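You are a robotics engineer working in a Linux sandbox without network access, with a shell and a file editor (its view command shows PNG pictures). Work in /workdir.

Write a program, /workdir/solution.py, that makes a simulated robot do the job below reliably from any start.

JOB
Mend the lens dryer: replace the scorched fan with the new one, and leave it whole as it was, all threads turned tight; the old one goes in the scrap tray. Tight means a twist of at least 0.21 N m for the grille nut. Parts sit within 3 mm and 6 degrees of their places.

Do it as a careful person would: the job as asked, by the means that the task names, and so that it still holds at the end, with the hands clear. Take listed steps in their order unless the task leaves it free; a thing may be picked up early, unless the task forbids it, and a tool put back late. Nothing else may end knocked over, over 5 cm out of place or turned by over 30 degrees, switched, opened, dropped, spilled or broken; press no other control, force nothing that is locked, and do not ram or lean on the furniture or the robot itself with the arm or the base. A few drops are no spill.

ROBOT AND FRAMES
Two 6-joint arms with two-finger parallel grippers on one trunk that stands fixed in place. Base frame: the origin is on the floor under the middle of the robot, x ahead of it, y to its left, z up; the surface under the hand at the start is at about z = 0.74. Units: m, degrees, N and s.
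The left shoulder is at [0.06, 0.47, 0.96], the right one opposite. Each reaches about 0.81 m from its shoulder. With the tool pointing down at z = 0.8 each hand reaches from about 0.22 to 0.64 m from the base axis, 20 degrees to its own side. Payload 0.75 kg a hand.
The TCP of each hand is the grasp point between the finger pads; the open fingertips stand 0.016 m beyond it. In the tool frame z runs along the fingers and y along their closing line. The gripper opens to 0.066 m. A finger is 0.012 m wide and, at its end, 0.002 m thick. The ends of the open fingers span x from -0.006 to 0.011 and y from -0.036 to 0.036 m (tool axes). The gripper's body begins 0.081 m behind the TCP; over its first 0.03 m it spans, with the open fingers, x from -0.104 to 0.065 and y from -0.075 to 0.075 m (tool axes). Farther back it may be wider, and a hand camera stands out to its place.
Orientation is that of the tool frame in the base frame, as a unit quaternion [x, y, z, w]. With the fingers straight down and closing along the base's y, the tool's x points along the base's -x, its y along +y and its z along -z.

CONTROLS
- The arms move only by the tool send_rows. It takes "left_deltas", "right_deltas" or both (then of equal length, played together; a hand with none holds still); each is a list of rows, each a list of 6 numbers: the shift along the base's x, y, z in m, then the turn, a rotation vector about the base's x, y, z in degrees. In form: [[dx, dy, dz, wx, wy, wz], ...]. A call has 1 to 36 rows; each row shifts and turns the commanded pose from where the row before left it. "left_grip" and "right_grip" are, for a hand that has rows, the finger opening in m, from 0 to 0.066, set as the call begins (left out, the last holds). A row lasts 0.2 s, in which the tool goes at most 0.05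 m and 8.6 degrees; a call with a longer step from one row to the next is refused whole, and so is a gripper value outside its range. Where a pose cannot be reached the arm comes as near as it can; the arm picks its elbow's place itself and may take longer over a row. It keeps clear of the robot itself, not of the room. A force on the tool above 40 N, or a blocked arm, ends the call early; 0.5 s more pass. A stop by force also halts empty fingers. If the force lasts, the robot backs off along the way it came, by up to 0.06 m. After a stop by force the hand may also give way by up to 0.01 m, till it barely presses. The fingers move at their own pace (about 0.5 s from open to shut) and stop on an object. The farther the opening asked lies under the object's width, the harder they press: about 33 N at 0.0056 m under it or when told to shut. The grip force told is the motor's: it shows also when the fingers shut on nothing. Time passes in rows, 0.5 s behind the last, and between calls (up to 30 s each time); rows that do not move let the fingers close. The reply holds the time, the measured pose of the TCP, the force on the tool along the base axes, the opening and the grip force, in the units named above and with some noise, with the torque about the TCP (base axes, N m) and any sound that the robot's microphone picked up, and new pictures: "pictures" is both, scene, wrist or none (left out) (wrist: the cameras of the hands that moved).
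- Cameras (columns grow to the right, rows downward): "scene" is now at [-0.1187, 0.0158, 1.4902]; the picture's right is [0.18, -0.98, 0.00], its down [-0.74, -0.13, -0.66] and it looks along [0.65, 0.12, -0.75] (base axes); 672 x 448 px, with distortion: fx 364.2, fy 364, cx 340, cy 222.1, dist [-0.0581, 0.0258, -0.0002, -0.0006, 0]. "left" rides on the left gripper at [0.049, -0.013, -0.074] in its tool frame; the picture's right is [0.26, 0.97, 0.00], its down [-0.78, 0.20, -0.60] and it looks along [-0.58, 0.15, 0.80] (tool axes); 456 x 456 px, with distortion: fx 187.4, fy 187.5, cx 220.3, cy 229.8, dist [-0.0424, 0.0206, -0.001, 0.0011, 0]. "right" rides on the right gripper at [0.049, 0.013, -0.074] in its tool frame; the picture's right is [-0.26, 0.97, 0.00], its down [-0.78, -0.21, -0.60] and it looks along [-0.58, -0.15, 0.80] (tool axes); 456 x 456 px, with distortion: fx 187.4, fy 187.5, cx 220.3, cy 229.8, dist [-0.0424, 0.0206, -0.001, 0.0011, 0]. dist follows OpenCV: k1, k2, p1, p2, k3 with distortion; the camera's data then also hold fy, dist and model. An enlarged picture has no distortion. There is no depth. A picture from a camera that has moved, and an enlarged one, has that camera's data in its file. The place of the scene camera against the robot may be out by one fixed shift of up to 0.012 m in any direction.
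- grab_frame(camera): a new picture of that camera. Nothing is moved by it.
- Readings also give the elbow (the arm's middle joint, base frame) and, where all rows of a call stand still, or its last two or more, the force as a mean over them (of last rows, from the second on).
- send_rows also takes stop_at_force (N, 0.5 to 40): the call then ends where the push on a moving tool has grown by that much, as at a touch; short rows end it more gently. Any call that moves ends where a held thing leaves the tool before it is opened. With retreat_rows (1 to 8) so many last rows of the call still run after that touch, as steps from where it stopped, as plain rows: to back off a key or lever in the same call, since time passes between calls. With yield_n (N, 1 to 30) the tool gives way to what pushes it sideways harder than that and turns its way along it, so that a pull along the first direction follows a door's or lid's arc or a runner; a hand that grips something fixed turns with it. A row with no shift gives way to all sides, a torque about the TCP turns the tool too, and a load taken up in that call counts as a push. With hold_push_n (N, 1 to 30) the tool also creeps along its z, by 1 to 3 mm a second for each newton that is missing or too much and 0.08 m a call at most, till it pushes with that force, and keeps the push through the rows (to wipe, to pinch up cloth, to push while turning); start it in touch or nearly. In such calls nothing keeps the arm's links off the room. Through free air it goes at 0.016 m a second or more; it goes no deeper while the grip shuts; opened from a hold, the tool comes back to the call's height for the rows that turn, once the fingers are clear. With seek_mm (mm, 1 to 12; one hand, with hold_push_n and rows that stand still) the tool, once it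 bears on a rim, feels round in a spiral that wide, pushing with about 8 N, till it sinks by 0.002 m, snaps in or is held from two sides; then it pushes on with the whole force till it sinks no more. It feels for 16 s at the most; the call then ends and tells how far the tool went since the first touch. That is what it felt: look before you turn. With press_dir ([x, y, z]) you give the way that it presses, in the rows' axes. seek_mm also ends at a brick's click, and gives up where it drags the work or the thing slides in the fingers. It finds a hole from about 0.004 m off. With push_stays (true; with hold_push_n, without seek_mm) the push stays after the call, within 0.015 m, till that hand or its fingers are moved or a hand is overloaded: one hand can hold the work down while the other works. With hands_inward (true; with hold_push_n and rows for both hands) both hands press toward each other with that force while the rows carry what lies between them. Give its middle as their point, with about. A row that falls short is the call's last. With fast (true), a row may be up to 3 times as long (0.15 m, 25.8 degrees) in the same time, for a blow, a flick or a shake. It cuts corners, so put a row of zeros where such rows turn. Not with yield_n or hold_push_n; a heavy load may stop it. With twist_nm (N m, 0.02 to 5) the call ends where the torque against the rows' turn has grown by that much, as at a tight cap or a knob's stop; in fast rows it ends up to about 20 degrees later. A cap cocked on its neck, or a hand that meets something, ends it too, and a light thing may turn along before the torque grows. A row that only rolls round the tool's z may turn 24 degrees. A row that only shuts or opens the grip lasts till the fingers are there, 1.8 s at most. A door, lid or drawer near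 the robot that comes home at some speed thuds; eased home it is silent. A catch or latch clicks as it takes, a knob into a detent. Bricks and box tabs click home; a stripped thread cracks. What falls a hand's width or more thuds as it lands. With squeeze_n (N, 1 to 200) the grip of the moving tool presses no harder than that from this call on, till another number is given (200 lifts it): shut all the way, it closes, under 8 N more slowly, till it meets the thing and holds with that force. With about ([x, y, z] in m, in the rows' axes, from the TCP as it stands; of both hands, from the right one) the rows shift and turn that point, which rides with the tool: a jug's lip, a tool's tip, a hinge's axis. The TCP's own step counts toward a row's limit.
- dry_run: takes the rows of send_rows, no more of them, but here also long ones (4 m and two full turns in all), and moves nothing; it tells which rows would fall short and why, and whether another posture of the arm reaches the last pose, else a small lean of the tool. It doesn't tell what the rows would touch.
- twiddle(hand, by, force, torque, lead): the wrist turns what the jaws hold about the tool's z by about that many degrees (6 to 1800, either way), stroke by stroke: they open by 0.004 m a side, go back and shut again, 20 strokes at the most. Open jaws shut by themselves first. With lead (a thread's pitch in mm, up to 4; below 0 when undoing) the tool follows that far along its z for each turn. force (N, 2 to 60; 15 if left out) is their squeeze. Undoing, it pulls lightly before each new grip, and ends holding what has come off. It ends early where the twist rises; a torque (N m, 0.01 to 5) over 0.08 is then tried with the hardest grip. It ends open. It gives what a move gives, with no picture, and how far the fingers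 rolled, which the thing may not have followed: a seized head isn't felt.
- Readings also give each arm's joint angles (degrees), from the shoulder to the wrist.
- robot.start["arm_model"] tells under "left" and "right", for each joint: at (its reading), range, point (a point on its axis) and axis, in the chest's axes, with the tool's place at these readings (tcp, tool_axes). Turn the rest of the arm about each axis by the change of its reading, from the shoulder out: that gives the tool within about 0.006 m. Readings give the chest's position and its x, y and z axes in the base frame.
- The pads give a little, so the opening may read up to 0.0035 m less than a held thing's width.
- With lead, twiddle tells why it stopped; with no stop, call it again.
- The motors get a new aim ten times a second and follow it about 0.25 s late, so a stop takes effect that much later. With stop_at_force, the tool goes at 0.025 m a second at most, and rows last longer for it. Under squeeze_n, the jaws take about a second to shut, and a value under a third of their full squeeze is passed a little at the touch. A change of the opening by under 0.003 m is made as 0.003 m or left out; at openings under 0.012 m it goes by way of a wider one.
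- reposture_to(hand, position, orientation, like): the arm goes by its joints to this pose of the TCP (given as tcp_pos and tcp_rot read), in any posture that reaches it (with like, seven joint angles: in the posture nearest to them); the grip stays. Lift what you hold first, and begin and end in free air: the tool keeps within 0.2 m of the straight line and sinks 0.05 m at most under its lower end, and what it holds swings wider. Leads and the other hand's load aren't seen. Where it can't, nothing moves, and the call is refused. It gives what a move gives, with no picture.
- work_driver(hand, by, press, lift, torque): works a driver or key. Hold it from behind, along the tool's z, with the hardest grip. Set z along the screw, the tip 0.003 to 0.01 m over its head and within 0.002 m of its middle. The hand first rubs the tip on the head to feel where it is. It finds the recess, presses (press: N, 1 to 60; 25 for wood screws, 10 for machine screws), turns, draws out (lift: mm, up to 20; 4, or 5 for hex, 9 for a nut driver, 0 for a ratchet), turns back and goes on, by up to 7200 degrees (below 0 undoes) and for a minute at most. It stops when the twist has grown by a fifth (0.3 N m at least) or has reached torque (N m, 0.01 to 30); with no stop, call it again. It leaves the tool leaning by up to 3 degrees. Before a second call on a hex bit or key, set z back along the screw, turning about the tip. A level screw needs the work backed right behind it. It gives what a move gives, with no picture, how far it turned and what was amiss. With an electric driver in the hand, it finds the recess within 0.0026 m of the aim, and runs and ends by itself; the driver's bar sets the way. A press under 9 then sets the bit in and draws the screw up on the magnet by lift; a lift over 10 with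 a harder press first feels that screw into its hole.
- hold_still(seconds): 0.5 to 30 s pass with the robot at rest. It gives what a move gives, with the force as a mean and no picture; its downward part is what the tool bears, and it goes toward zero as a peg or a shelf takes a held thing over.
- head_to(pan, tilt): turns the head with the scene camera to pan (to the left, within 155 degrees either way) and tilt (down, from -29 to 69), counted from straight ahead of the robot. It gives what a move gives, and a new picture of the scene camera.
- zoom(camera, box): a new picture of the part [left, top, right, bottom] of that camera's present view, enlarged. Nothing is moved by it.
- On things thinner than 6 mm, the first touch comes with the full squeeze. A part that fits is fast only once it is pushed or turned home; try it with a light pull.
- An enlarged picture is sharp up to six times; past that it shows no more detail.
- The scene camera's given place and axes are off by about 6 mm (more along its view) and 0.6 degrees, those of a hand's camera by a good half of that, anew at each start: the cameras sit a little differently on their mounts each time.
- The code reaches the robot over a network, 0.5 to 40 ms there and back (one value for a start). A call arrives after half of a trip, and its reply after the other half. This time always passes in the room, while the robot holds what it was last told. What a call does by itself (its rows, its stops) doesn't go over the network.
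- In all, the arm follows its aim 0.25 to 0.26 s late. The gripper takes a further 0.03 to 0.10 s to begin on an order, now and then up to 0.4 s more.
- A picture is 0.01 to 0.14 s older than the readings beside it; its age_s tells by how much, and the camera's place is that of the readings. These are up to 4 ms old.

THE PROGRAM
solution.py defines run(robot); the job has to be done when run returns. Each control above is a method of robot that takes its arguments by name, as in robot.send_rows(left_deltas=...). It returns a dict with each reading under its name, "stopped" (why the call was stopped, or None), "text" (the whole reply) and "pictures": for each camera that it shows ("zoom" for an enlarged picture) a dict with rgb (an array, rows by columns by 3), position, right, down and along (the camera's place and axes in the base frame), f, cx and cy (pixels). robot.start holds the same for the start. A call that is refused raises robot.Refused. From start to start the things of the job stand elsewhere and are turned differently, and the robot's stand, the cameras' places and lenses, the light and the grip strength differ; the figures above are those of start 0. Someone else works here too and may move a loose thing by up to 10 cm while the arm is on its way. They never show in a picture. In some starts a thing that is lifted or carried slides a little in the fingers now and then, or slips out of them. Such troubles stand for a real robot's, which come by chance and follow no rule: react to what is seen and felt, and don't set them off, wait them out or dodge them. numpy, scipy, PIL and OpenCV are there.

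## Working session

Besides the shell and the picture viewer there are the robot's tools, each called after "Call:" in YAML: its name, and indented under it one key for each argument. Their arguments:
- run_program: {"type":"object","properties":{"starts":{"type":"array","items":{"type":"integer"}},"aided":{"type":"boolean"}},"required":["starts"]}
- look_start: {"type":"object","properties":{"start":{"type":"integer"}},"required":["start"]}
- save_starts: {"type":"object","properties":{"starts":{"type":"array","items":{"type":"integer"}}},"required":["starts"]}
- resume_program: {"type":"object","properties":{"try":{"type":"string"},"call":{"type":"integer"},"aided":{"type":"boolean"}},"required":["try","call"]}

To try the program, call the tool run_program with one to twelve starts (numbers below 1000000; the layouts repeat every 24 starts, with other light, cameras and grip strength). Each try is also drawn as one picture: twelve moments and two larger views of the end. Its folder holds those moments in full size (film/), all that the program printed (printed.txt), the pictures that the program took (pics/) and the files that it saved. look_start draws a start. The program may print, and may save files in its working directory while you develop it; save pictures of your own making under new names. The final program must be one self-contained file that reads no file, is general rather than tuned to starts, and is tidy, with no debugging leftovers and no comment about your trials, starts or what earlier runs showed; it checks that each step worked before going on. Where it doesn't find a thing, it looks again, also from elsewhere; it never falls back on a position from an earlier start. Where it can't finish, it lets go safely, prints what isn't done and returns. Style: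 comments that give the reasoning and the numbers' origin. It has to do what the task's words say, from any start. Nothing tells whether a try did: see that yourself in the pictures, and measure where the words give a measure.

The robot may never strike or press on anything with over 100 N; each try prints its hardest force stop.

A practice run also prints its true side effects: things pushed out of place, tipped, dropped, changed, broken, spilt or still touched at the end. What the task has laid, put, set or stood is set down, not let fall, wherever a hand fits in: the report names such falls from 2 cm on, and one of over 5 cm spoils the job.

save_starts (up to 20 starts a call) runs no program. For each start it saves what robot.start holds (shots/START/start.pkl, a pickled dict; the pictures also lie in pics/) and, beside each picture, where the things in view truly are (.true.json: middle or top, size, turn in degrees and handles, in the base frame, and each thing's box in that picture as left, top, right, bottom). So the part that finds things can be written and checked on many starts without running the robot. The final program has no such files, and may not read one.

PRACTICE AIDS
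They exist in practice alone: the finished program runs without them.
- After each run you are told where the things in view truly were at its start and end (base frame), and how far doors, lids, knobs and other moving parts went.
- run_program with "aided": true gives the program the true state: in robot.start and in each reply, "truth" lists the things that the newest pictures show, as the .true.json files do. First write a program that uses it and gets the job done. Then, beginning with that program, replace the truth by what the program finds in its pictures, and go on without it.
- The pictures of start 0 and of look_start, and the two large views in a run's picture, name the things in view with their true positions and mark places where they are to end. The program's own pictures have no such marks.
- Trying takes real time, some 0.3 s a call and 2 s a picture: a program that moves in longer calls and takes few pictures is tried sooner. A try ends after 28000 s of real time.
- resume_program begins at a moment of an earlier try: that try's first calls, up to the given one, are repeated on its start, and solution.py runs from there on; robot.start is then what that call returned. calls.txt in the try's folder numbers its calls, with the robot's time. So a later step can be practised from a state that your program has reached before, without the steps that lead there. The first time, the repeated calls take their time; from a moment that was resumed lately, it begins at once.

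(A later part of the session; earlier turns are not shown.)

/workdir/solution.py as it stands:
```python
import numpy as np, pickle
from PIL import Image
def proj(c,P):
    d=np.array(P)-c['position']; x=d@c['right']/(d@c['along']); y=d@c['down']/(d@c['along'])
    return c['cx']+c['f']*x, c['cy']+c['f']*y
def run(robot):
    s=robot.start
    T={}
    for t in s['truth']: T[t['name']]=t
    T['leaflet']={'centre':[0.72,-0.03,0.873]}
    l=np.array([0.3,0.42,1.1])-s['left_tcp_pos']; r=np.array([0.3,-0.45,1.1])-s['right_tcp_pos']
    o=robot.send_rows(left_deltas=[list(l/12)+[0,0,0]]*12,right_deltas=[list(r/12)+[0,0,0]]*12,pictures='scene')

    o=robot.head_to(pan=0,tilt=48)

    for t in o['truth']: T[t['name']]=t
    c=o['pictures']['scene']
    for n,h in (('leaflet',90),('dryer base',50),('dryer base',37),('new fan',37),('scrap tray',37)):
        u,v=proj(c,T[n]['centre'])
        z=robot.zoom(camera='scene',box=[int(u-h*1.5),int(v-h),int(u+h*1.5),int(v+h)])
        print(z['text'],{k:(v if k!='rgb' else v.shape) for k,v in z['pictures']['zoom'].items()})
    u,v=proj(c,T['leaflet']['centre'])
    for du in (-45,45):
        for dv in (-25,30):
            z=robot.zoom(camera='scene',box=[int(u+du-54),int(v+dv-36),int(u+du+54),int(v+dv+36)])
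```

Call:
run_program:
  starts: [13]
  aided: true

```text
start 13: the program ran to its end; ended at 4 s after 11 calls; force stops 0; side effects: none; picture: runs/004_start13/film.png
truly, at the start (base frame, m): dryer base middle [0.336, 0.055, 0.795], turned -79.0 degrees; new fan middle [0.273, -0.283, 0.752], turned -73.0 degrees; fan shroud middle [0.335, 0.055, 0.794], turned -79.0 degrees; heater plate middle [0.335, 0.055, 0.815], turned -79.0 degrees; top grille middle [0.335, 0.055, 0.83], turned -79.0 degrees; grille nut middle [0.324, 0.114, 0.845], turned -79.0 degrees; grille nut middle [0.347, -0.004, 0.845], turned -79.0 degrees; scrap top [0.447, 0.34, 0.744], turned -90.0 degrees; leaflet middle [0.573, -0.042, 0.873], turned -98.0 degrees; scrap tray middle [0.447, 0.34, 0.752], turned -90.0 degrees
truly, at the end (base frame, m): dryer base middle [0.336, 0.055, 0.795], turned -79.0 degrees; new fan middle [0.273, -0.283, 0.752], turned -73.0 degrees; fan shroud middle [0.335, 0.055, 0.794], turned -79.0 degrees; heater plate middle [0.335, 0.055, 0.815], turned -79.0 degrees; top grille middle [0.335, 0.055, 0.83], turned -79.0 degrees; grille nut middle [0.324, 0.114, 0.845], turned -79.0 degrees; grille nut middle [0.347, -0.004, 0.845], turned -79.0 degrees; scrap top [0.447, 0.34, 0.744], turned -90.0 degrees; scrap tray middle [0.447, 0.34, 0.752], turned -90.0 degrees; yellow show sunglasses left temple middle [0.32, -0.671, 0.767], turned to -0.0 degrees (shut 88.0, open 0.0)
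truly, parts that move: yellow show sunglasses left temple turns from 88 (shut) to 0 (open) degrees: -0 at the start, -0 to -0 on the way, -0 at the end
2.44 times; it has an f, cx and cy of its own {'position': array([-1.1620e-01, -1.0000e-04,  1.4917e+00]), 'right': array([-0.0016, -1.    ,  0.    ]), 'down': array([-0.7425,  0.0012, -0.6699]), 'along': array([ 0.6699, -0.0011, -0.7425]), 'f': 807.9, 'cx': 312.8, 'cy': 391.4, 'age_s': 0.055, 'rgb': (448, 672, 3)}
4.43 times; it has an f, cx and cy of its own {'position': array([-1.1620e-01, -1.0000e-04,  1.4917e+00]), 'right': array([-0.0016, -1.    ,  0.    ]), 'down': array([-0.7424,  0.0012, -0.6699]), 'along': array([ 0.6699, -0.0011, -0.7424]), 'f': 1467.2, 'cx': 439.0, 'cy': -12.8, 'age_s': 0.051, 'rgb': (448, 672, 3)}
6.00 times; it has an f, cx and cy of its own {'position': array([-1.1620e-01, -1.0000e-04,  1.4917e+00]), 'right': array([-0.0016, -1.    ,  0.    ]), 'down': array([-0.7424,  0.0012, -0.6699]), 'along': array([ 0.6699, -0.0011, -0.7424]), 'f': 1986.6, 'cx': 477.8, 'cy': -95.5, 'age_s': 0.048, 'rgb': (448, 672, 3)}
5.86 times; it has an f, cx and cy of its own {'position': array([-1.1620e-01, -1.0000e-04,  1.4917e+00]), 'right': array([-0.0016, -1.    ,  0.    ]), 'down': array([-0.7424,  0.0012, -0.6699]), 'along': array([ 0.6699, -0.0011, -0.7424]), 'f': 1940.7, 'cx': -346.2, 'cy': -275.9, 'age_s': 0.031, 'rgb': (448, 672, 3)}
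5.91 times; it has an f, cx and cy of its own {'position': array([-1.1620e-01, -1.0000e-04,  1.4917e+00]), 'right': array([-0.0017, -1.    ,  0.    ]), 'down': array([-0.7424,  0.0012, -0.6699]), 'along': array([ 0.6699, -0.0011, -0.7424]), 'f': 1957.9, 'cx': 1068.6, 'cy': 62.1, 'age_s': 0.028, 'rgb': (448, 672, 3)}
```

```bash
cd /workdir; cat > dev/mont.py <<'E'
import sys
from PIL import Image, ImageDraw
# usage: mont.py out ncols [scale] files...
out=sys.argv[1]; n=int(sys.argv[2]); a=sys.argv[3:]
sc=1.0
try: sc=float(a[0]); a=a[1:]
except ValueError: pass
ims=[Image.open(f).convert('RGB') for f in a]
ims=[i.resize((int(i.width*sc),int(i.height*sc)),Image.LANCZOS) for i in ims]
w=max(i.width for i in ims); h=max(i.height for i in ims)
W=Image.new('RGB',(w*n,h*((len(ims)+n-1)//n)))
for k,i in enumerate(ims):
    ImageDraw.Draw(i).text((3,3),a[k].split('/')[-1],fill=(0,255,0))
    W.paste(i,(w*(k%n),h*(k//n)))
W.save(out)
E
ls runs/004_start13/pics; cat runs/004_start13/calls.txt; python3 dev/mont.py dev/m.png 3 runs/004_start13/pics/*zoom*.png
```

```text
000_left.json
000_left.png
000_right.json
000_right.png
000_scene.json
000_scene.png
001_scene.json
001_scene.png
002_scene.json
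002_scene.png
003_zoom.json
003_zoom.png
004_zoom.json
004_zoom.png
005_zoom.json
005_zoom.png
006_zoom.json
006_zoom.png
007_zoom.json
007_zoom.png
008_zoom.json
008_zoom.png
009_zoom.json
009_zoom.png
010_zoom.json
010_zoom.png
011_zoom.json
011_zoom.png
1 3.0 s send_rows
2 4.1 s head_to
3 4.2 s zoom
4 4.2 s zoom
5 4.2 s zoom
6 4.3 s zoom
7 4.3 s zoom
8 4.4 s zoom
9 4.4 s zoom
10 4.4 s zoom
11 4.5 s zoom
```

View /workdir/dev/m.png

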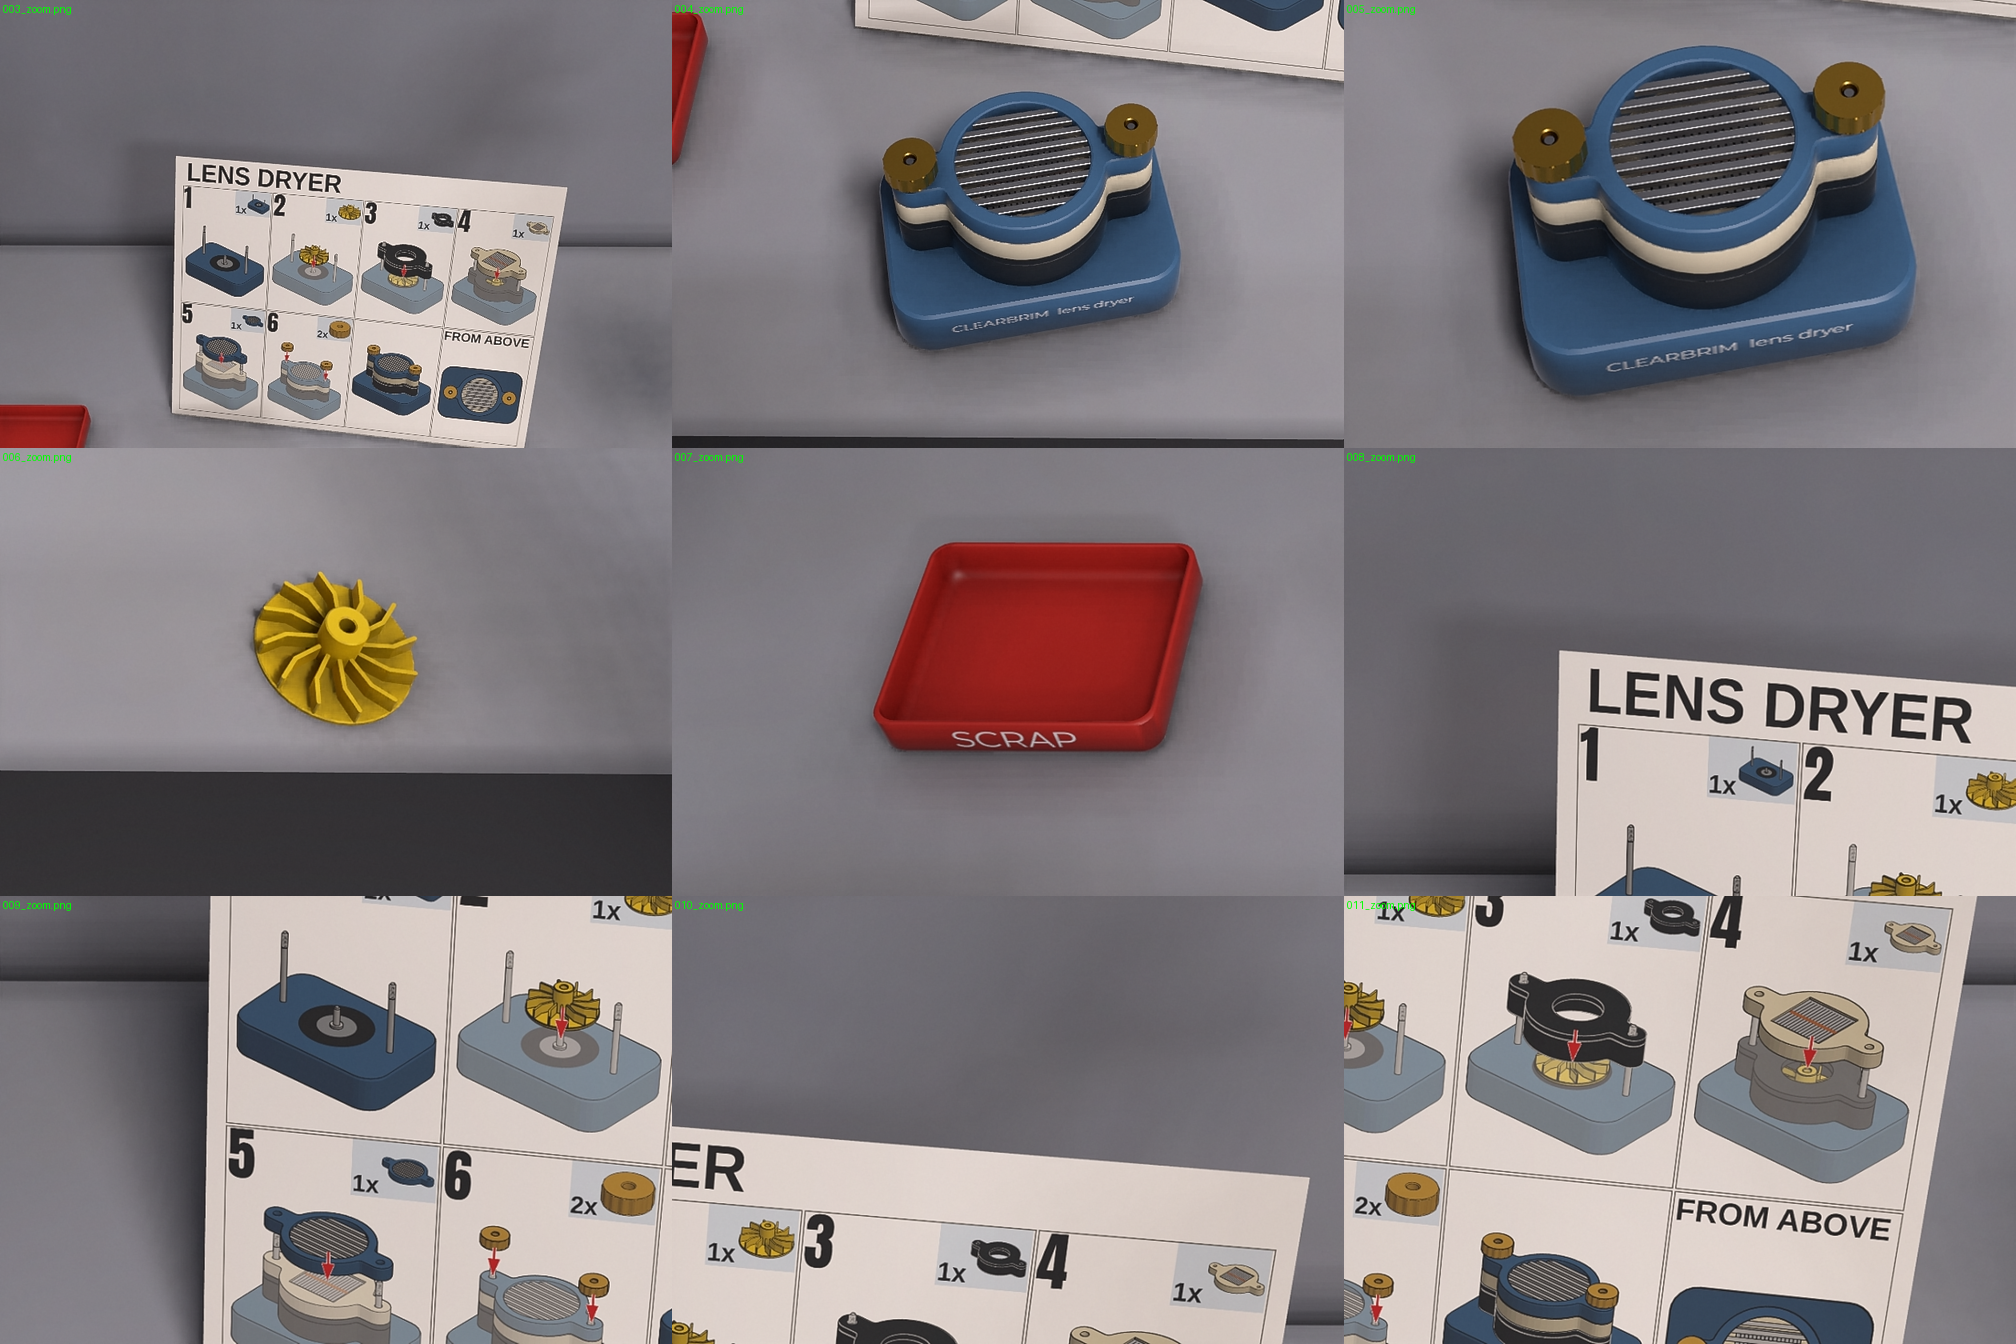

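```bash
cd /workdir; cat > dev/xlib.py <<'E'
import numpy as np, pickle, time, os
from scipy.spatial.transform import Rotation as Rot
np.set_printoptions(precision=4,suppress=True,linewidth=160)
LOG=[]
def save(): pickle.dump(LOG,open('log.pkl','wb'))
def down(az,pitch=0):
    """tool down, camera looking along azimuth az"""
    R=Rot.from_euler('z',az,degrees=True).as_matrix()@np.diag([-1.,1,-1])
    return R@Rot.from_euler('y',pitch,degrees=True).as_matrix()
class X:
    def __init__(s,robot):
        s.r=robot; s.o=robot.start; LOG.append(('start',{},s.o))
    def call(s,name,**k):
        t=time.time()
        o=getattr(s.r,name)(**k); LOG.append((name,k,o)); s.dt=time.time()-t
        if 'left_tcp_pos' in o or 'right_tcp_pos' in o: s.o={**s.o,**o}
        return o
    def pose(s,h): return np.array(s.o[h+'_tcp_pos']),Rot.from_quat(s.o[h+'_tcp_rot']).as_matrix()
    def rel(s,h,d,w=(0,0,0),n=None,still=0,grip=None,**k):
        d=np.array(d,float); w=np.array(w,float)
        if n is None: n=int(max(1,np.ceil(np.linalg.norm(d)/0.025),np.ceil(np.linalg.norm(w)/7)))
        rows=[[float(x) for x in np.r_[d,w]/n]]*n+[[0.]*6]*still
        k[h+'_deltas']=rows
        if grip is not None: k[h+'_grip']=grip
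        return s.call('send_rows',**k)
    def go(s,h,p,R,**k):
        p0,R0=s.pose(h)
        return s.rel(h,np.array(p)-p0,Rot.from_matrix(R@R0.T).as_rotvec(degrees=True),**k)
    def show(s,h,tag=''):
        o=s.o
        print(tag,'t',o['time'],o[h+'_tcp_pos'],o[h+'_tcp_rot'],'F',o[h+'_contact_force'],'T',o[h+'_torque'],'w',o[h+'_width'],o[h+'_gripper_force'],'q',o[h+'_joint angles'],o['stopped'],'dt %.1f'%s.dt)
    def zoom(s,cam,c,P,k=6):
        u,v=proj(c,P); H,W=c['rgb'].shape[:2]
        a=W/k/2; b=H/k/2
        u=np.clip(u,a,W-a); v=np.clip(v,b,H-b)
        return s.call('zoom',camera=cam,box=[int(u-a),int(v-b),int(u+a),int(v+b)])
def proj(c,P):
    d=np.array(P)-c['position']; x=d@c['right']/(d@c['along']); y=d@c['down']/(d@c['along'])
    return c['cx']+c['f']*x, c['cy']+c['f']*y
E
cat > dev/e1.py <<'E'
def run(robot):
    print(os.getcwd(),os.cpu_count())
    x=X(robot); s=robot.start
    B=[t for t in s['truth'] if t['name']=='dryer base'][0]
    c=np.array(B['centre']); yaw=B['yaw']; ax=np.array([np.cos(np.radians(yaw)),np.sin(np.radians(yaw)),0])
    x.go('left',[0.3,0.35,1.05],down(-45)); x.show('left')
    sc=x.call('head_to',pan=0,tilt=52)['pictures']['scene']
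    n=c+ax*0.06; n[2]=0.853
    R=down(yaw+180)
    for h in (0.12,0.07,0.04):
        x.go('right',n+[0,0,h],R); x.show('right','go'); print(n+[0,0,h],Rot.from_matrix(R).as_quat())
        x.rel('right',[0,0,0]); x.show('right','zero')
        x.go('right',n+[0,0,h],R,pictures='wrist'); x.show('right','go2')
        x.zoom('scene',sc,c+[0,0,0.04],4)
    print(x.o['text'])
    for d in ([0.001,0,0],[-0.001,0,0],[0,0.001,0],[0,-0.001,0],[0,0,0.001],[0,0,-0.001]):
        for i in range(5):
            x.rel('right',d,pictures='wrist'); x.show('right',str(d))
    for g in (0.04,0.024,0.0):
        x.rel('right',[0,0,0],grip=g,pictures='wrist'); x.show('right','grip')
        x.zoom('scene',sc,n+[0,0,0.08],5)
    x.call('zoom',camera='right',box=[114,114,342,342])
    print(x.dt)
    save()
E
cat dev/xlib.py dev/e1.py > solution.py
```

```text
(no output)
```

Call:
run_program:
  starts: [13]
  aided: true

```text
start 13: the program ran to its end; ended at 38 s after 51 calls; force stops 0; side effects: none; picture: runs/005_start13/film.png
truly, at the start (base frame, m): dryer base middle [0.336, 0.055, 0.795], turned -79.0 degrees; new fan middle [0.273, -0.283, 0.752], turned -73.0 degrees; fan shroud middle [0.335, 0.055, 0.794], turned -79.0 degrees; heater plate middle [0.335, 0.055, 0.815], turned -79.0 degrees; top grille middle [0.335, 0.055, 0.83], turned -79.0 degrees; grille nut middle [0.324, 0.114, 0.845], turned -79.0 degrees; grille nut middle [0.347, -0.004, 0.845], turned -79.0 degrees; scrap top [0.447, 0.34, 0.744], turned -90.0 degrees; leaflet middle [0.573, -0.042, 0.873], turned -98.0 degrees; scrap tray middle [0.447, 0.34, 0.752], turned -90.0 degrees
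truly, at the end (base frame, m): dryer base middle [0.336, 0.055, 0.795], turned -79.0 degrees; new fan middle [0.273, -0.283, 0.752], turned -73.0 degrees; fan shroud middle [0.335, 0.055, 0.794], turned -79.0 degrees; heater plate middle [0.335, 0.055, 0.815], turned -79.0 degrees; top grille middle [0.335, 0.055, 0.83], turned -79.0 degrees; grille nut middle [0.324, 0.114, 0.845], turned -79.0 degrees; grille nut middle [0.347, -0.004, 0.845], turned -79.0 degrees; scrap top [0.447, 0.34, 0.744], turned -90.0 degrees; leaflet middle [0.573, -0.042, 0.873], turned -98.0 degrees; scrap tray middle [0.447, 0.34, 0.752], turned -90.0 degrees
2, 0.7] T [0.03, 0.03, 0.07] w 0.0661 0.0 q [58.4, 44.7, 0.0, 54.1, 0.1, 81.9, -42.9] None dt 1.1
[0, 0, 0.001] t 28.6 [0.3466, -0.0039, 0.8857] [0.773, -0.635, -0.001, 0.006] F [5.2, 7.8, -0.4] T [-0.02, 0.04, 0.03] w 0.0661 0.1 q [58.4, 44.7, 0.0, 54.2, 0.1, 81.9, -42.9] None dt 1.2
[0, 0, 0.001] t 29.4 [0.3461, -0.0045, 0.8858] [0.773, -0.635, 0.0, 0.008] F [1.8, 3.2, -1.3] T [0.06, -0.03, 0.02] w 0.0661 0.0 q [58.4, 44.7, 0.0, 54.2, 0.1, 82.2, -42.9] None dt 1.4
[0, 0, 0.001] t 30.1 [0.3458, -0.0049, 0.8859] [0.773, -0.635, 0.0, 0.009] F [1.7, 1.9, -1.3] T [0.08, 0.0, 0.0] w 0.0661 0.1 q [58.4, 44.6, 0.0, 54.2, 0.1, 82.3, -42.9] None dt 1.5
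[0, 0, 0.001] t 30.8 [0.3457, -0.0054, 0.8859] [0.773, -0.635, 0.0, 0.011] F [2.6, 5.5, -1.2] T [0.05, -0.03, 0.04] w 0.0661 0.0 q [58.4, 44.6, 0.0, 54.2, 0.1, 82.4, -42.8] None dt 1.2
[0, 0, 0.001] t 31.6 [0.3457, -0.0054, 0.8861] [0.773, -0.635, 0.0, 0.011] F [3.0, 4.6, -1.6] T [0.1, -0.04, 0.05] w 0.0661 0.1 q [58.4, 44.6, 0.0, 54.2, 0.1, 82.4, -42.8] None dt 1.3
[0, 0, -0.001] t 32.3 [0.3457, -0.0054, 0.8862] [0.773, -0.635, 0.0, 0.01] F [3.5, 4.6, -2.1] T [0.06, -0.06, 0.03] w 0.0661 0.0 q [58.4, 44.6, 0.0, 54.2, 0.1, 82.4, -42.8] None dt 1.3
[0, 0, -0.001] t 33.0 [0.3459, -0.0051, 0.8863] [0.773, -0.635, 0.0, 0.009] F [5.0, 7.8, -0.6] T [-0.06, 0.03, 0.03] w 0.0661 0.0 q [58.4, 44.6, 0.0, 54.2, 0.1, 82.3, -42.8] None dt 1.3
[0, 0, -0.001] t 33.8 [0.346, -0.0049, 0.8863] [0.773, -0.635, 0.0, 0.008] F [3.7, 5.7, -0.5] T [-0.07, 0.08, -0.02] w 0.0661 0.1 q [58.4, 44.6, 0.0, 54.2, 0.1, 82.2, -42.8] None dt 1.4
[0, 0, -0.001] t 34.5 [0.3463, -0.0042, 0.8865] [0.773, -0.635, -0.001, 0.007] F [3.9, 5.1, 0.4] T [-0.05, 0.08, -0.01] w 0.0661 0.1 q [58.4, 44.6, 0.0, 54.2, 0.1, 82.1, -42.8] None dt 1.3
[0, 0, -0.001] t 35.3 [0.346, -0.0045, 0.8854] [0.773, -0.635, 0.0, 0.007] F [4.7, 7.1, 1.2] T [-0.08, 0.07, 0.0] w 0.0661 0.0 q [58.4, 44.6, 0.0, 54.4, 0.1, 81.8, -42.8] None dt 1.6
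grip t 36.2 [0.3459, -0.0048, 0.8855] [0.773, -0.635, -0.001, 0.007] F [2.1, 2.8, -0.8] T [0.11, -0.04, -0.01] w 0.0399 0.1 q [58.4, 44.5, 0.0, 54.4, 0.1, 81.9, -42.8] None dt 1.4
grip t 37.2 [0.3459, -0.0049, 0.8857] [0.773, -0.635, 0.0, 0.008] F [2.0, 2.6, 0.5] T [0.07, 0.0, 0.01] w 0.0239 0.0 q [58.4, 44.5, 0.0, 54.4, 0.1, 82.0, -42.8] None dt 1.5
grip t 38.1 [0.3461, -0.0041, 0.8857] [0.773, -0.635, -0.001, 0.006] F [5.5, 7.6, 0.5] T [-0.09, -0.02, 0.02] w 0.0 25.9 q [58.4, 44.5, 0.0, 54.5, 0.1, 81.7, -42.8] None dt 1.5
0.7540993690490723
```

```bash
cd /workdir; d=$(ls -d runs/* | tail -1); ls $d $d/pics | head -30; cat $d/printed.txt
```

```text
runs/005_start13:
calls.txt
film
film.png
log.pkl
pics
printed.txt
solution.py

runs/005_start13/pics:
000_left.json
000_left.png
000_right.json
000_right.png
000_scene.json
000_scene.png
002_scene.json
002_scene.png
005_right.json
005_right.png
007_zoom.json
007_zoom.png
010_right.json
010_right.png
011_zoom.json
011_zoom.png
014_right.json
014_right.png
015_zoom.json
015_zoom.png
/workdir/runs/005_start13 2
 t 2.0 [0.3011, 0.3485, 1.0518] [0.381, 0.924, -0.005, -0.004] F [4.2, -1.8, 1.4] T [0.11, 0.07, 0.09] w 0.0661 0.0 q [26.3, -16.6, 0.0, 109.1, 0.6, 87.9, -18.5] None dt 1.7
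go t 6.7 [0.3499, -0.0052, 0.9751] [0.767, -0.641, -0.012, 0.018] F [-6.9, -11.7, -2.8] T [0.04, -0.01, -0.07] w 0.0661 0.1 q [57.4, 46.7, 0.0, 33.3, 1.7, 102.0, -42.5] None dt 3.1
[ 0.3474 -0.0039  0.973 ] [ 0.7716 -0.6361  0.      0.    ]
zero t 7.4 [0.3497, -0.005, 0.9755] [0.768, -0.64, -0.012, 0.018] F [-7.3, -12.1, -3.0] T [0.12, -0.06, -0.07] w 0.0661 0.0 q [57.5, 46.7, 0.0, 33.1, 1.7, 102.1, -42.6] None dt 0.7
go2 t 8.1 [0.3478, -0.0028, 0.9612] [0.771, -0.637, 0.0, 0.009] F [8.5, 12.9, 2.3] T [0.0, 0.05, -0.07] w 0.0661 0.0 q [58.3, 44.9, 0.0, 39.3, 0.2, 96.8, -42.6] None dt 1.6
go t 9.1 [0.3469, -0.0048, 0.9226] [0.773, -0.635, 0.002, -0.001] F [7.6, 11.8, 0.2] T [-0.03, 0.08, -0.04] w 0.0661 0.1 q [58.4, 42.7, 0.0, 50.8, -0.3, 86.6, -42.8] None dt 0.9
[ 0.3474 -0.0039  0.923 ] [ 0.7716 -0.6361  0.      0.    ]
zero t 9.9 [0.3468, -0.0049, 0.9227] [0.773, -0.635, 0.002, -0.001] F [7.4, 12.8, 0.7] T [-0.03, 0.11, -0.04] w 0.0661 0.1 q [58.4, 42.5, 0.0, 51.0, -0.3, 86.4, -42.8] None dt 0.6
go2 t 10.6 [0.3465, -0.0052, 0.9229] [0.773, -0.635, 0.002, 0.0] F [-0.1, -1.9, -3.1] T [0.09, -0.01, -0.04] w 0.0661 0.2 q [58.4, 42.5, 0.0, 50.9, -0.3, 86.6, -42.8] None dt 1.6
go t 11.6 [0.3476, -0.0019, 0.9057] [0.773, -0.635, -0.002, -0.012] F [1.3, 3.1, 1.8] T [-0.08, -0.01, 0.02] w 0.0661 0.0 q [58.4, 42.5, 0.0, 54.4, 0.1, 81.8, -42.8] None dt 0.8
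[ 0.3474 -0.0039  0.893 ] [ 0.7716 -0.6361  0.      0.    ]
zero t 12.3 [0.3476, -0.0019, 0.9054] [0.773, -0.635, -0.002, -0.012] F [1.4, 3.3, 1.6] T [-0.11, 0.02, 0.0] w 0.0661 0.1 q [58.4, 42.5, 0.0, 54.4, 0.1, 81.7, -42.8] None dt 0.7
go2 t 13.0 [0.3465, -0.0031, 0.8964] [0.773, -0.635, -0.002, -0.004] F [-1.6, -2.4, 1.0] T [0.1, -0.02, 0.02] w 0.0661 0.0 q [58.4, 43.2, 0.0, 54.7, 0.1, 81.5, -42.8] None dt 1.6
time: 13.0
left_tcp_pos: [0.3002, 0.3492, 1.051]
left_tcp_rot: [0.382, 0.924, -0.005, -0.004]
left_contact_force: [3.7, -1.9, 1.1]
left_torque: [0.05, 0.03, 0.08]
left_width: 0.0661
left_gripper_force: 0.1
left_joint angles: [26.2, -16.7, 0.0, 109.3, 0.6, 87.9, -18.7]
left_elbow: [0.0339, 0.483, 1.264]
right_tcp_pos: [0.3465, -0.0031, 0.8964]
right_tcp_rot: [0.773, -0.635, -0.002, -0.004]
right_contact_force: [-1.6, -2.4, 1.0]
right_torque: [0.1, -0.02, 0.02]
right_width: 0.0661
right_gripper_force: 0.0
right_joint angles: [58.4, 43.2, 0.0, 54.7, 0.1, 81.5, -42.8]
right_elbow: [0.19, -0.258, 1.138]
right joints allow a turn about the tool's z of: [210.0, -130.0]
chest position: [-0.0001, 0.0, 0.9598]
chest axes: [[1.0, 0.0, 0.0], [0.0, 1.0, 0.0], [0.0, 0.0, 1.0]]
head pan, tilt: [0.1, 52.0]
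[0.001, 0, 0] t 13.8 [0.3462, -0.0036, 0.8949] [0.773, -0.635, -0.002, -0.002] F [-1.8, -3.0, 1.8] T [0.02, 0.0, -0.02] w 0.0661 0.1 q [58.4, 43.4, 0.0, 54.7, 0.1, 81.7, -42.8] None dt 1.4
[0.001, 0, 0] t 14.6 [0.346, -0.0045, 0.8918] [0.773, -0.635, -0.001, 0.003] F [-6.5, -10.1, 0.1] T [0.09, 0.0, 0.03] w 0.0661 0.0 q [58.4, 43.8, 0.0, 54.6, 0.1, 81.8, -42.8] None dt 1.9
[0.001, 0, 0] t 15.3 [0.346, -0.0045, 0.8919] [0.772, -0.635, -0.001, 0.002] F [-5.0, -7.6, -0.6] T [0.03, -0.01, -0.04] w 0.0661 0.0 q [58.4, 43.8, 0.0, 54.6, 0.1, 81.9, -42.8] None dt 1.3
[0.001, 0, 0] t 16.0 [0.3463, -0.0042, 0.8917] [0.772, -0.635, -0.001, 0.002] F [-6.2, -9.2, -0.8] T [0.08, -0.02, -0.08] w 0.0661 0.1 q [58.4, 43.9, 0.0, 54.4, 0.1, 82.0, -42.8] None dt 1.5
[0.001, 0, 0] t 16.8 [0.3472, -0.0035, 0.8922] [0.772, -0.635, -0.001, 0.002] F [-6.4, -7.9, 0.2] T [0.04, -0.02, -0.11] w 0.0661 0.1 q [58.3, 44.2, 0.0, 53.8, 0.1, 82.3, -42.9] None dt 1.4
[-0.001, 0, 0] t 17.5 [0.3478, -0.0035, 0.8923] [0.772, -0.635, -0.001, 0.001] F [-1.1, -0.2, -0.3] T [-0.05, 0.04, -0.09] w 0.0661 0.1 q [58.3, 44.2, 0.0, 53.9, 0.1, 82.2, -42.9] None dt 1.4
[-0.001, 0, 0] t 18.2 [0.3479, -0.0033, 0.8922] [0.772, -0.635, -0.001, 0.001] F [0.8, 1.2, 1.1] T [-0.04, 0.06, -0.02] w 0.0661 0.1 q [58.3, 44.2, 0.0, 53.9, 0.1, 82.1, -42.9] None dt 1.4
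[-0.001, 0, 0] t 19.0 [0.3481, -0.0031, 0.8921] [0.772, -0.635, -0.001, 0.0] F [1.8, 3.4, 1.4] T [-0.07, 0.07, -0.01] w 0.0661 0.1 q [58.3, 44.2, 0.0, 53.9, 0.1, 82.0, -42.9] None dt 1.4
[-0.001, 0, 0] t 19.7 [0.348, -0.0032, 0.892] [0.772, -0.635, -0.001, 0.001] F [2.6, 4.0, 1.9] T [-0.06, 0.0, -0.02] w 0.0661 0.0 q [58.3, 44.2, 0.0, 53.9, 0.1, 82.0, -42.9] None dt 1.7
[-0.001, 0, 0] t 20.5 [0.3474, -0.0043, 0.8897] [0.772, -0.635, 0.0, 0.003] F [3.5, 4.9, 1.1] T [-0.04, 0.09, 0.03] w 0.0661 0.0 q [58.3, 44.2, 0.0, 54.4, 0.1, 81.9, -42.9] None dt 1.3
[0, 0.001, 0] t 21.2 [0.3474, -0.0043, 0.8896] [0.772, -0.635, 0.0, 0.003] F [1.5, 0.9, -0.5] T [0.01, 0.0, 0.07] w 0.0661 0.0 q [58.3, 44.2, 0.0, 54.4, 0.1, 81.8, -42.9] None dt 1.4
[0, 0.001, 0] t 21.9 [0.3472, -0.0046, 0.8896] [0.772, -0.635, -0.001, 0.004] F [-3.0, -5.4, 0.0] T [0.1, -0.04, 0.03] w 0.0661 0.0 q [58.3, 44.2, 0.0, 54.4, 0.1, 81.9, -42.9] None dt 1.3
[0, 0.001, 0] t 22.7 [0.3471, -0.0045, 0.8902] [0.772, -0.635, 0.0, 0.004] F [-4.2, -9.0, -1.6] T [0.1, -0.06, 0.06] w 0.0661 0.1 q [58.3, 44.2, 0.0, 54.2, 0.1, 82.1, -42.9] None dt 1.5
[0, 0.001, 0] t 23.4 [0.3472, -0.0032, 0.8921] [0.773, -0.635, -0.001, 0.003] F [-6.5, -10.4, 0.0] T [0.06, -0.02, 0.06] w 0.0661 0.0 q [58.4, 44.2, 0.0, 53.7, 0.1, 82.4, -42.9] None dt 1.5
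[0, 0.001, 0] t 24.2 [0.3481, -0.0015, 0.8922] [0.773, -0.635, -0.001, 0.003] F [-6.1, -10.4, -0.9] T [0.06, -0.03, 0.11] w 0.0661 0.1 q [58.4, 44.7, 0.0, 52.9, 0.1, 82.7, -42.9] None dt 1.3
[0, -0.001, 0] t 24.9 [0.3483, -0.0011, 0.8921] [0.773, -0.635, -0.001, 0.001] F [1.4, 1.1, 1.3] T [-0.06, 0.05, 0.09] w 0.0661 0.1 q [58.4, 44.7, 0.0, 52.9, 0.1, 82.6, -42.9] None dt 1.7
[0, -0.001, 0] t 25.6 [0.3483, -0.001, 0.8917] [0.773, -0.635, -0.001, 0.001] F [2.9, 4.1, 1.5] T [-0.08, 0.03, 0.04] w 0.0661 0.2 q [58.4, 44.7, 0.0, 53.0, 0.1, 82.5, -42.9] None dt 1.4
[0, -0.001, 0] t 26.4 [0.3473, -0.0022, 0.8893] [0.773, -0.635, 0.0, 0.003] F [3.9, 5.4, 0.7] T [-0.06, 0.05, 0.01] w 0.0661 0.2 q [58.4, 44.7, 0.0, 53.4, 0.1, 82.3, -42.9] None dt 1.4
[0, -0.001, 0] t 27.1 [0.3467, -0.0037, 0.8858] [0.773, -0.635, -0.001, 0.006] F [4.6, 7.8, 0.0] T [-0.09, 0.02, 0.01] w 0.0661 0.0 q [58.4, 44.7, 0.0, 54.1, 0.1, 81.9, -42.9] None dt 1.4
[0, -0.001, 0] t 27.9 [0.3467, -0.0038, 0.8858] [0.773, -0.635, -0.001, 0.006] F [4.1, 5.2, 0.7] T [0.03, 0.03, 0.07] w 0.0661 0.0 q [58.4, 44.7, 0.0, 54.1, 0.1, 81.9, -42.9] None dt 1.1
[0, 0, 0.001] t 28.6 [0.3466, -0.0039, 0.8857] [0.773, -0.635, -0.001, 0.006] F [5.2, 7.8, -0.4] T [-0.02, 0.04, 0.03] w 0.0661 0.1 q [58.4, 44.7, 0.0, 54.2, 0.1, 81.9, -42.9] None dt 1.2
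[0, 0, 0.001] t 29.4 [0.3461, -0.0045, 0.8858] [0.773, -0.635, 0.0, 0.008] F [1.8, 3.2, -1.3] T [0.06, -0.03, 0.02] w 0.0661 0.0 q [58.4, 44.7, 0.0, 54.2, 0.1, 82.2, -42.9] None dt 1.4
[0, 0, 0.001] t 30.1 [0.3458, -0.0049, 0.8859] [0.773, -0.635, 0.0, 0.009] F [1.7, 1.9, -1.3] T [0.08, 0.0, 0.0] w 0.0661 0.1 q [58.4, 44.6, 0.0, 54.2, 0.1, 82.3, -42.9] None dt 1.5
[0, 0, 0.001] t 30.8 [0.3457, -0.0054, 0.8859] [0.773, -0.635, 0.0, 0.011] F [2.6, 5.5, -1.2] T [0.05, -0.03, 0.04] w 0.0661 0.0 q [58.4, 44.6, 0.0, 54.2, 0.1, 82.4, -42.8] None dt 1.2
[0, 0, 0.001] t 31.6 [0.3457, -0.0054, 0.8861] [0.773, -0.635, 0.0, 0.011] F [3.0, 4.6, -1.6] T [0.1, -0.04, 0.05] w 0.0661 0.1 q [58.4, 44.6, 0.0, 54.2, 0.1, 82.4, -42.8] None dt 1.3
[0, 0, -0.001] t 32.3 [0.3457, -0.0054, 0.8862] [0.773, -0.635, 0.0, 0.01] F [3.5, 4.6, -2.1] T [0.06, -0.06, 0.03] w 0.0661 0.0 q [58.4, 44.6, 0.0, 54.2, 0.1, 82.4, -42.8] None dt 1.3
[0, 0, -0.001] t 33.0 [0.3459, -0.0051, 0.8863] [0.773, -0.635, 0.0, 0.009] F [5.0, 7.8, -0.6] T [-0.06, 0.03, 0.03] w 0.0661 0.0 q [58.4, 44.6, 0.0, 54.2, 0.1, 82.3, -42.8] None dt 1.3
[0, 0, -0.001] t 33.8 [0.346, -0.0049, 0.8863] [0.773, -0.635, 0.0, 0.008] F [3.7, 5.7, -0.5] T [-0.07, 0.08, -0.02] w 0.0661 0.1 q [58.4, 44.6, 0.0, 54.2, 0.1, 82.2, -42.8] None dt 1.4
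[0, 0, -0.001] t 34.5 [0.3463, -0.0042, 0.8865] [0.773, -0.635, -0.001, 0.007] F [3.9, 5.1, 0.4] T [-0.05, 0.08, -0.01] w 0.0661 0.1 q [58.4, 44.6, 0.0, 54.2, 0.1, 82.1, -42.8] None dt 1.3
[0, 0, -0.001] t 35.3 [0.346, -0.0045, 0.8854] [0.773, -0.635, 0.0, 0.007] F [4.7, 7.1, 1.2] T [-0.08, 0.07, 0.0] w 0.0661 0.0 q [58.4, 44.6, 0.0, 54.4, 0.1, 81.8, -42.8] None dt 1.6
grip t 36.2 [0.3459, -0.0048, 0.8855] [0.773, -0.635, -0.001, 0.007] F [2.1, 2.8, -0.8] T [0.11, -0.04, -0.01] w 0.0399 0.1 q [58.4, 44.5, 0.0, 54.4, 0.1, 81.9, -42.8] None dt 1.4
grip t 37.2 [0.3459, -0.0049, 0.8857] [0.773, -0.635, 0.0, 0.008] F [2.0, 2.6, 0.5] T [0.07, 0.0, 0.01] w 0.0239 0.0 q [58.4, 44.5, 0.0, 54.4, 0.1, 82.0, -42.8] None dt 1.5
grip t 38.1 [0.3461, -0.0041, 0.8857] [0.773, -0.635, -0.001, 0.006] F [5.5, 7.6, 0.5] T [-0.09, -0.02, 0.02] w 0.0 25.9 q [58.4, 44.5, 0.0, 54.5, 0.1, 81.7, -42.8] None dt 1.5
0.7540993690490723
```

```bash
cd /workdir; d=runs/005_start13/pics; ls $d | grep png | tail -12; python3 dev/mont.py dev/m.png 3 $d/005_right.png $d/010_right.png $d/014_right.png $d/007_zoom.png $d/011_zoom.png $d/015_zoom.png $(ls $d/*.png | tail -6)
```

```text
045_right.png
046_right.png
047_right.png
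048_right.png
050_right.png
051_right.png
052_zoom.png
053_right.png
054_zoom.png
055_right.png
056_zoom.png
057_zoom.png
```

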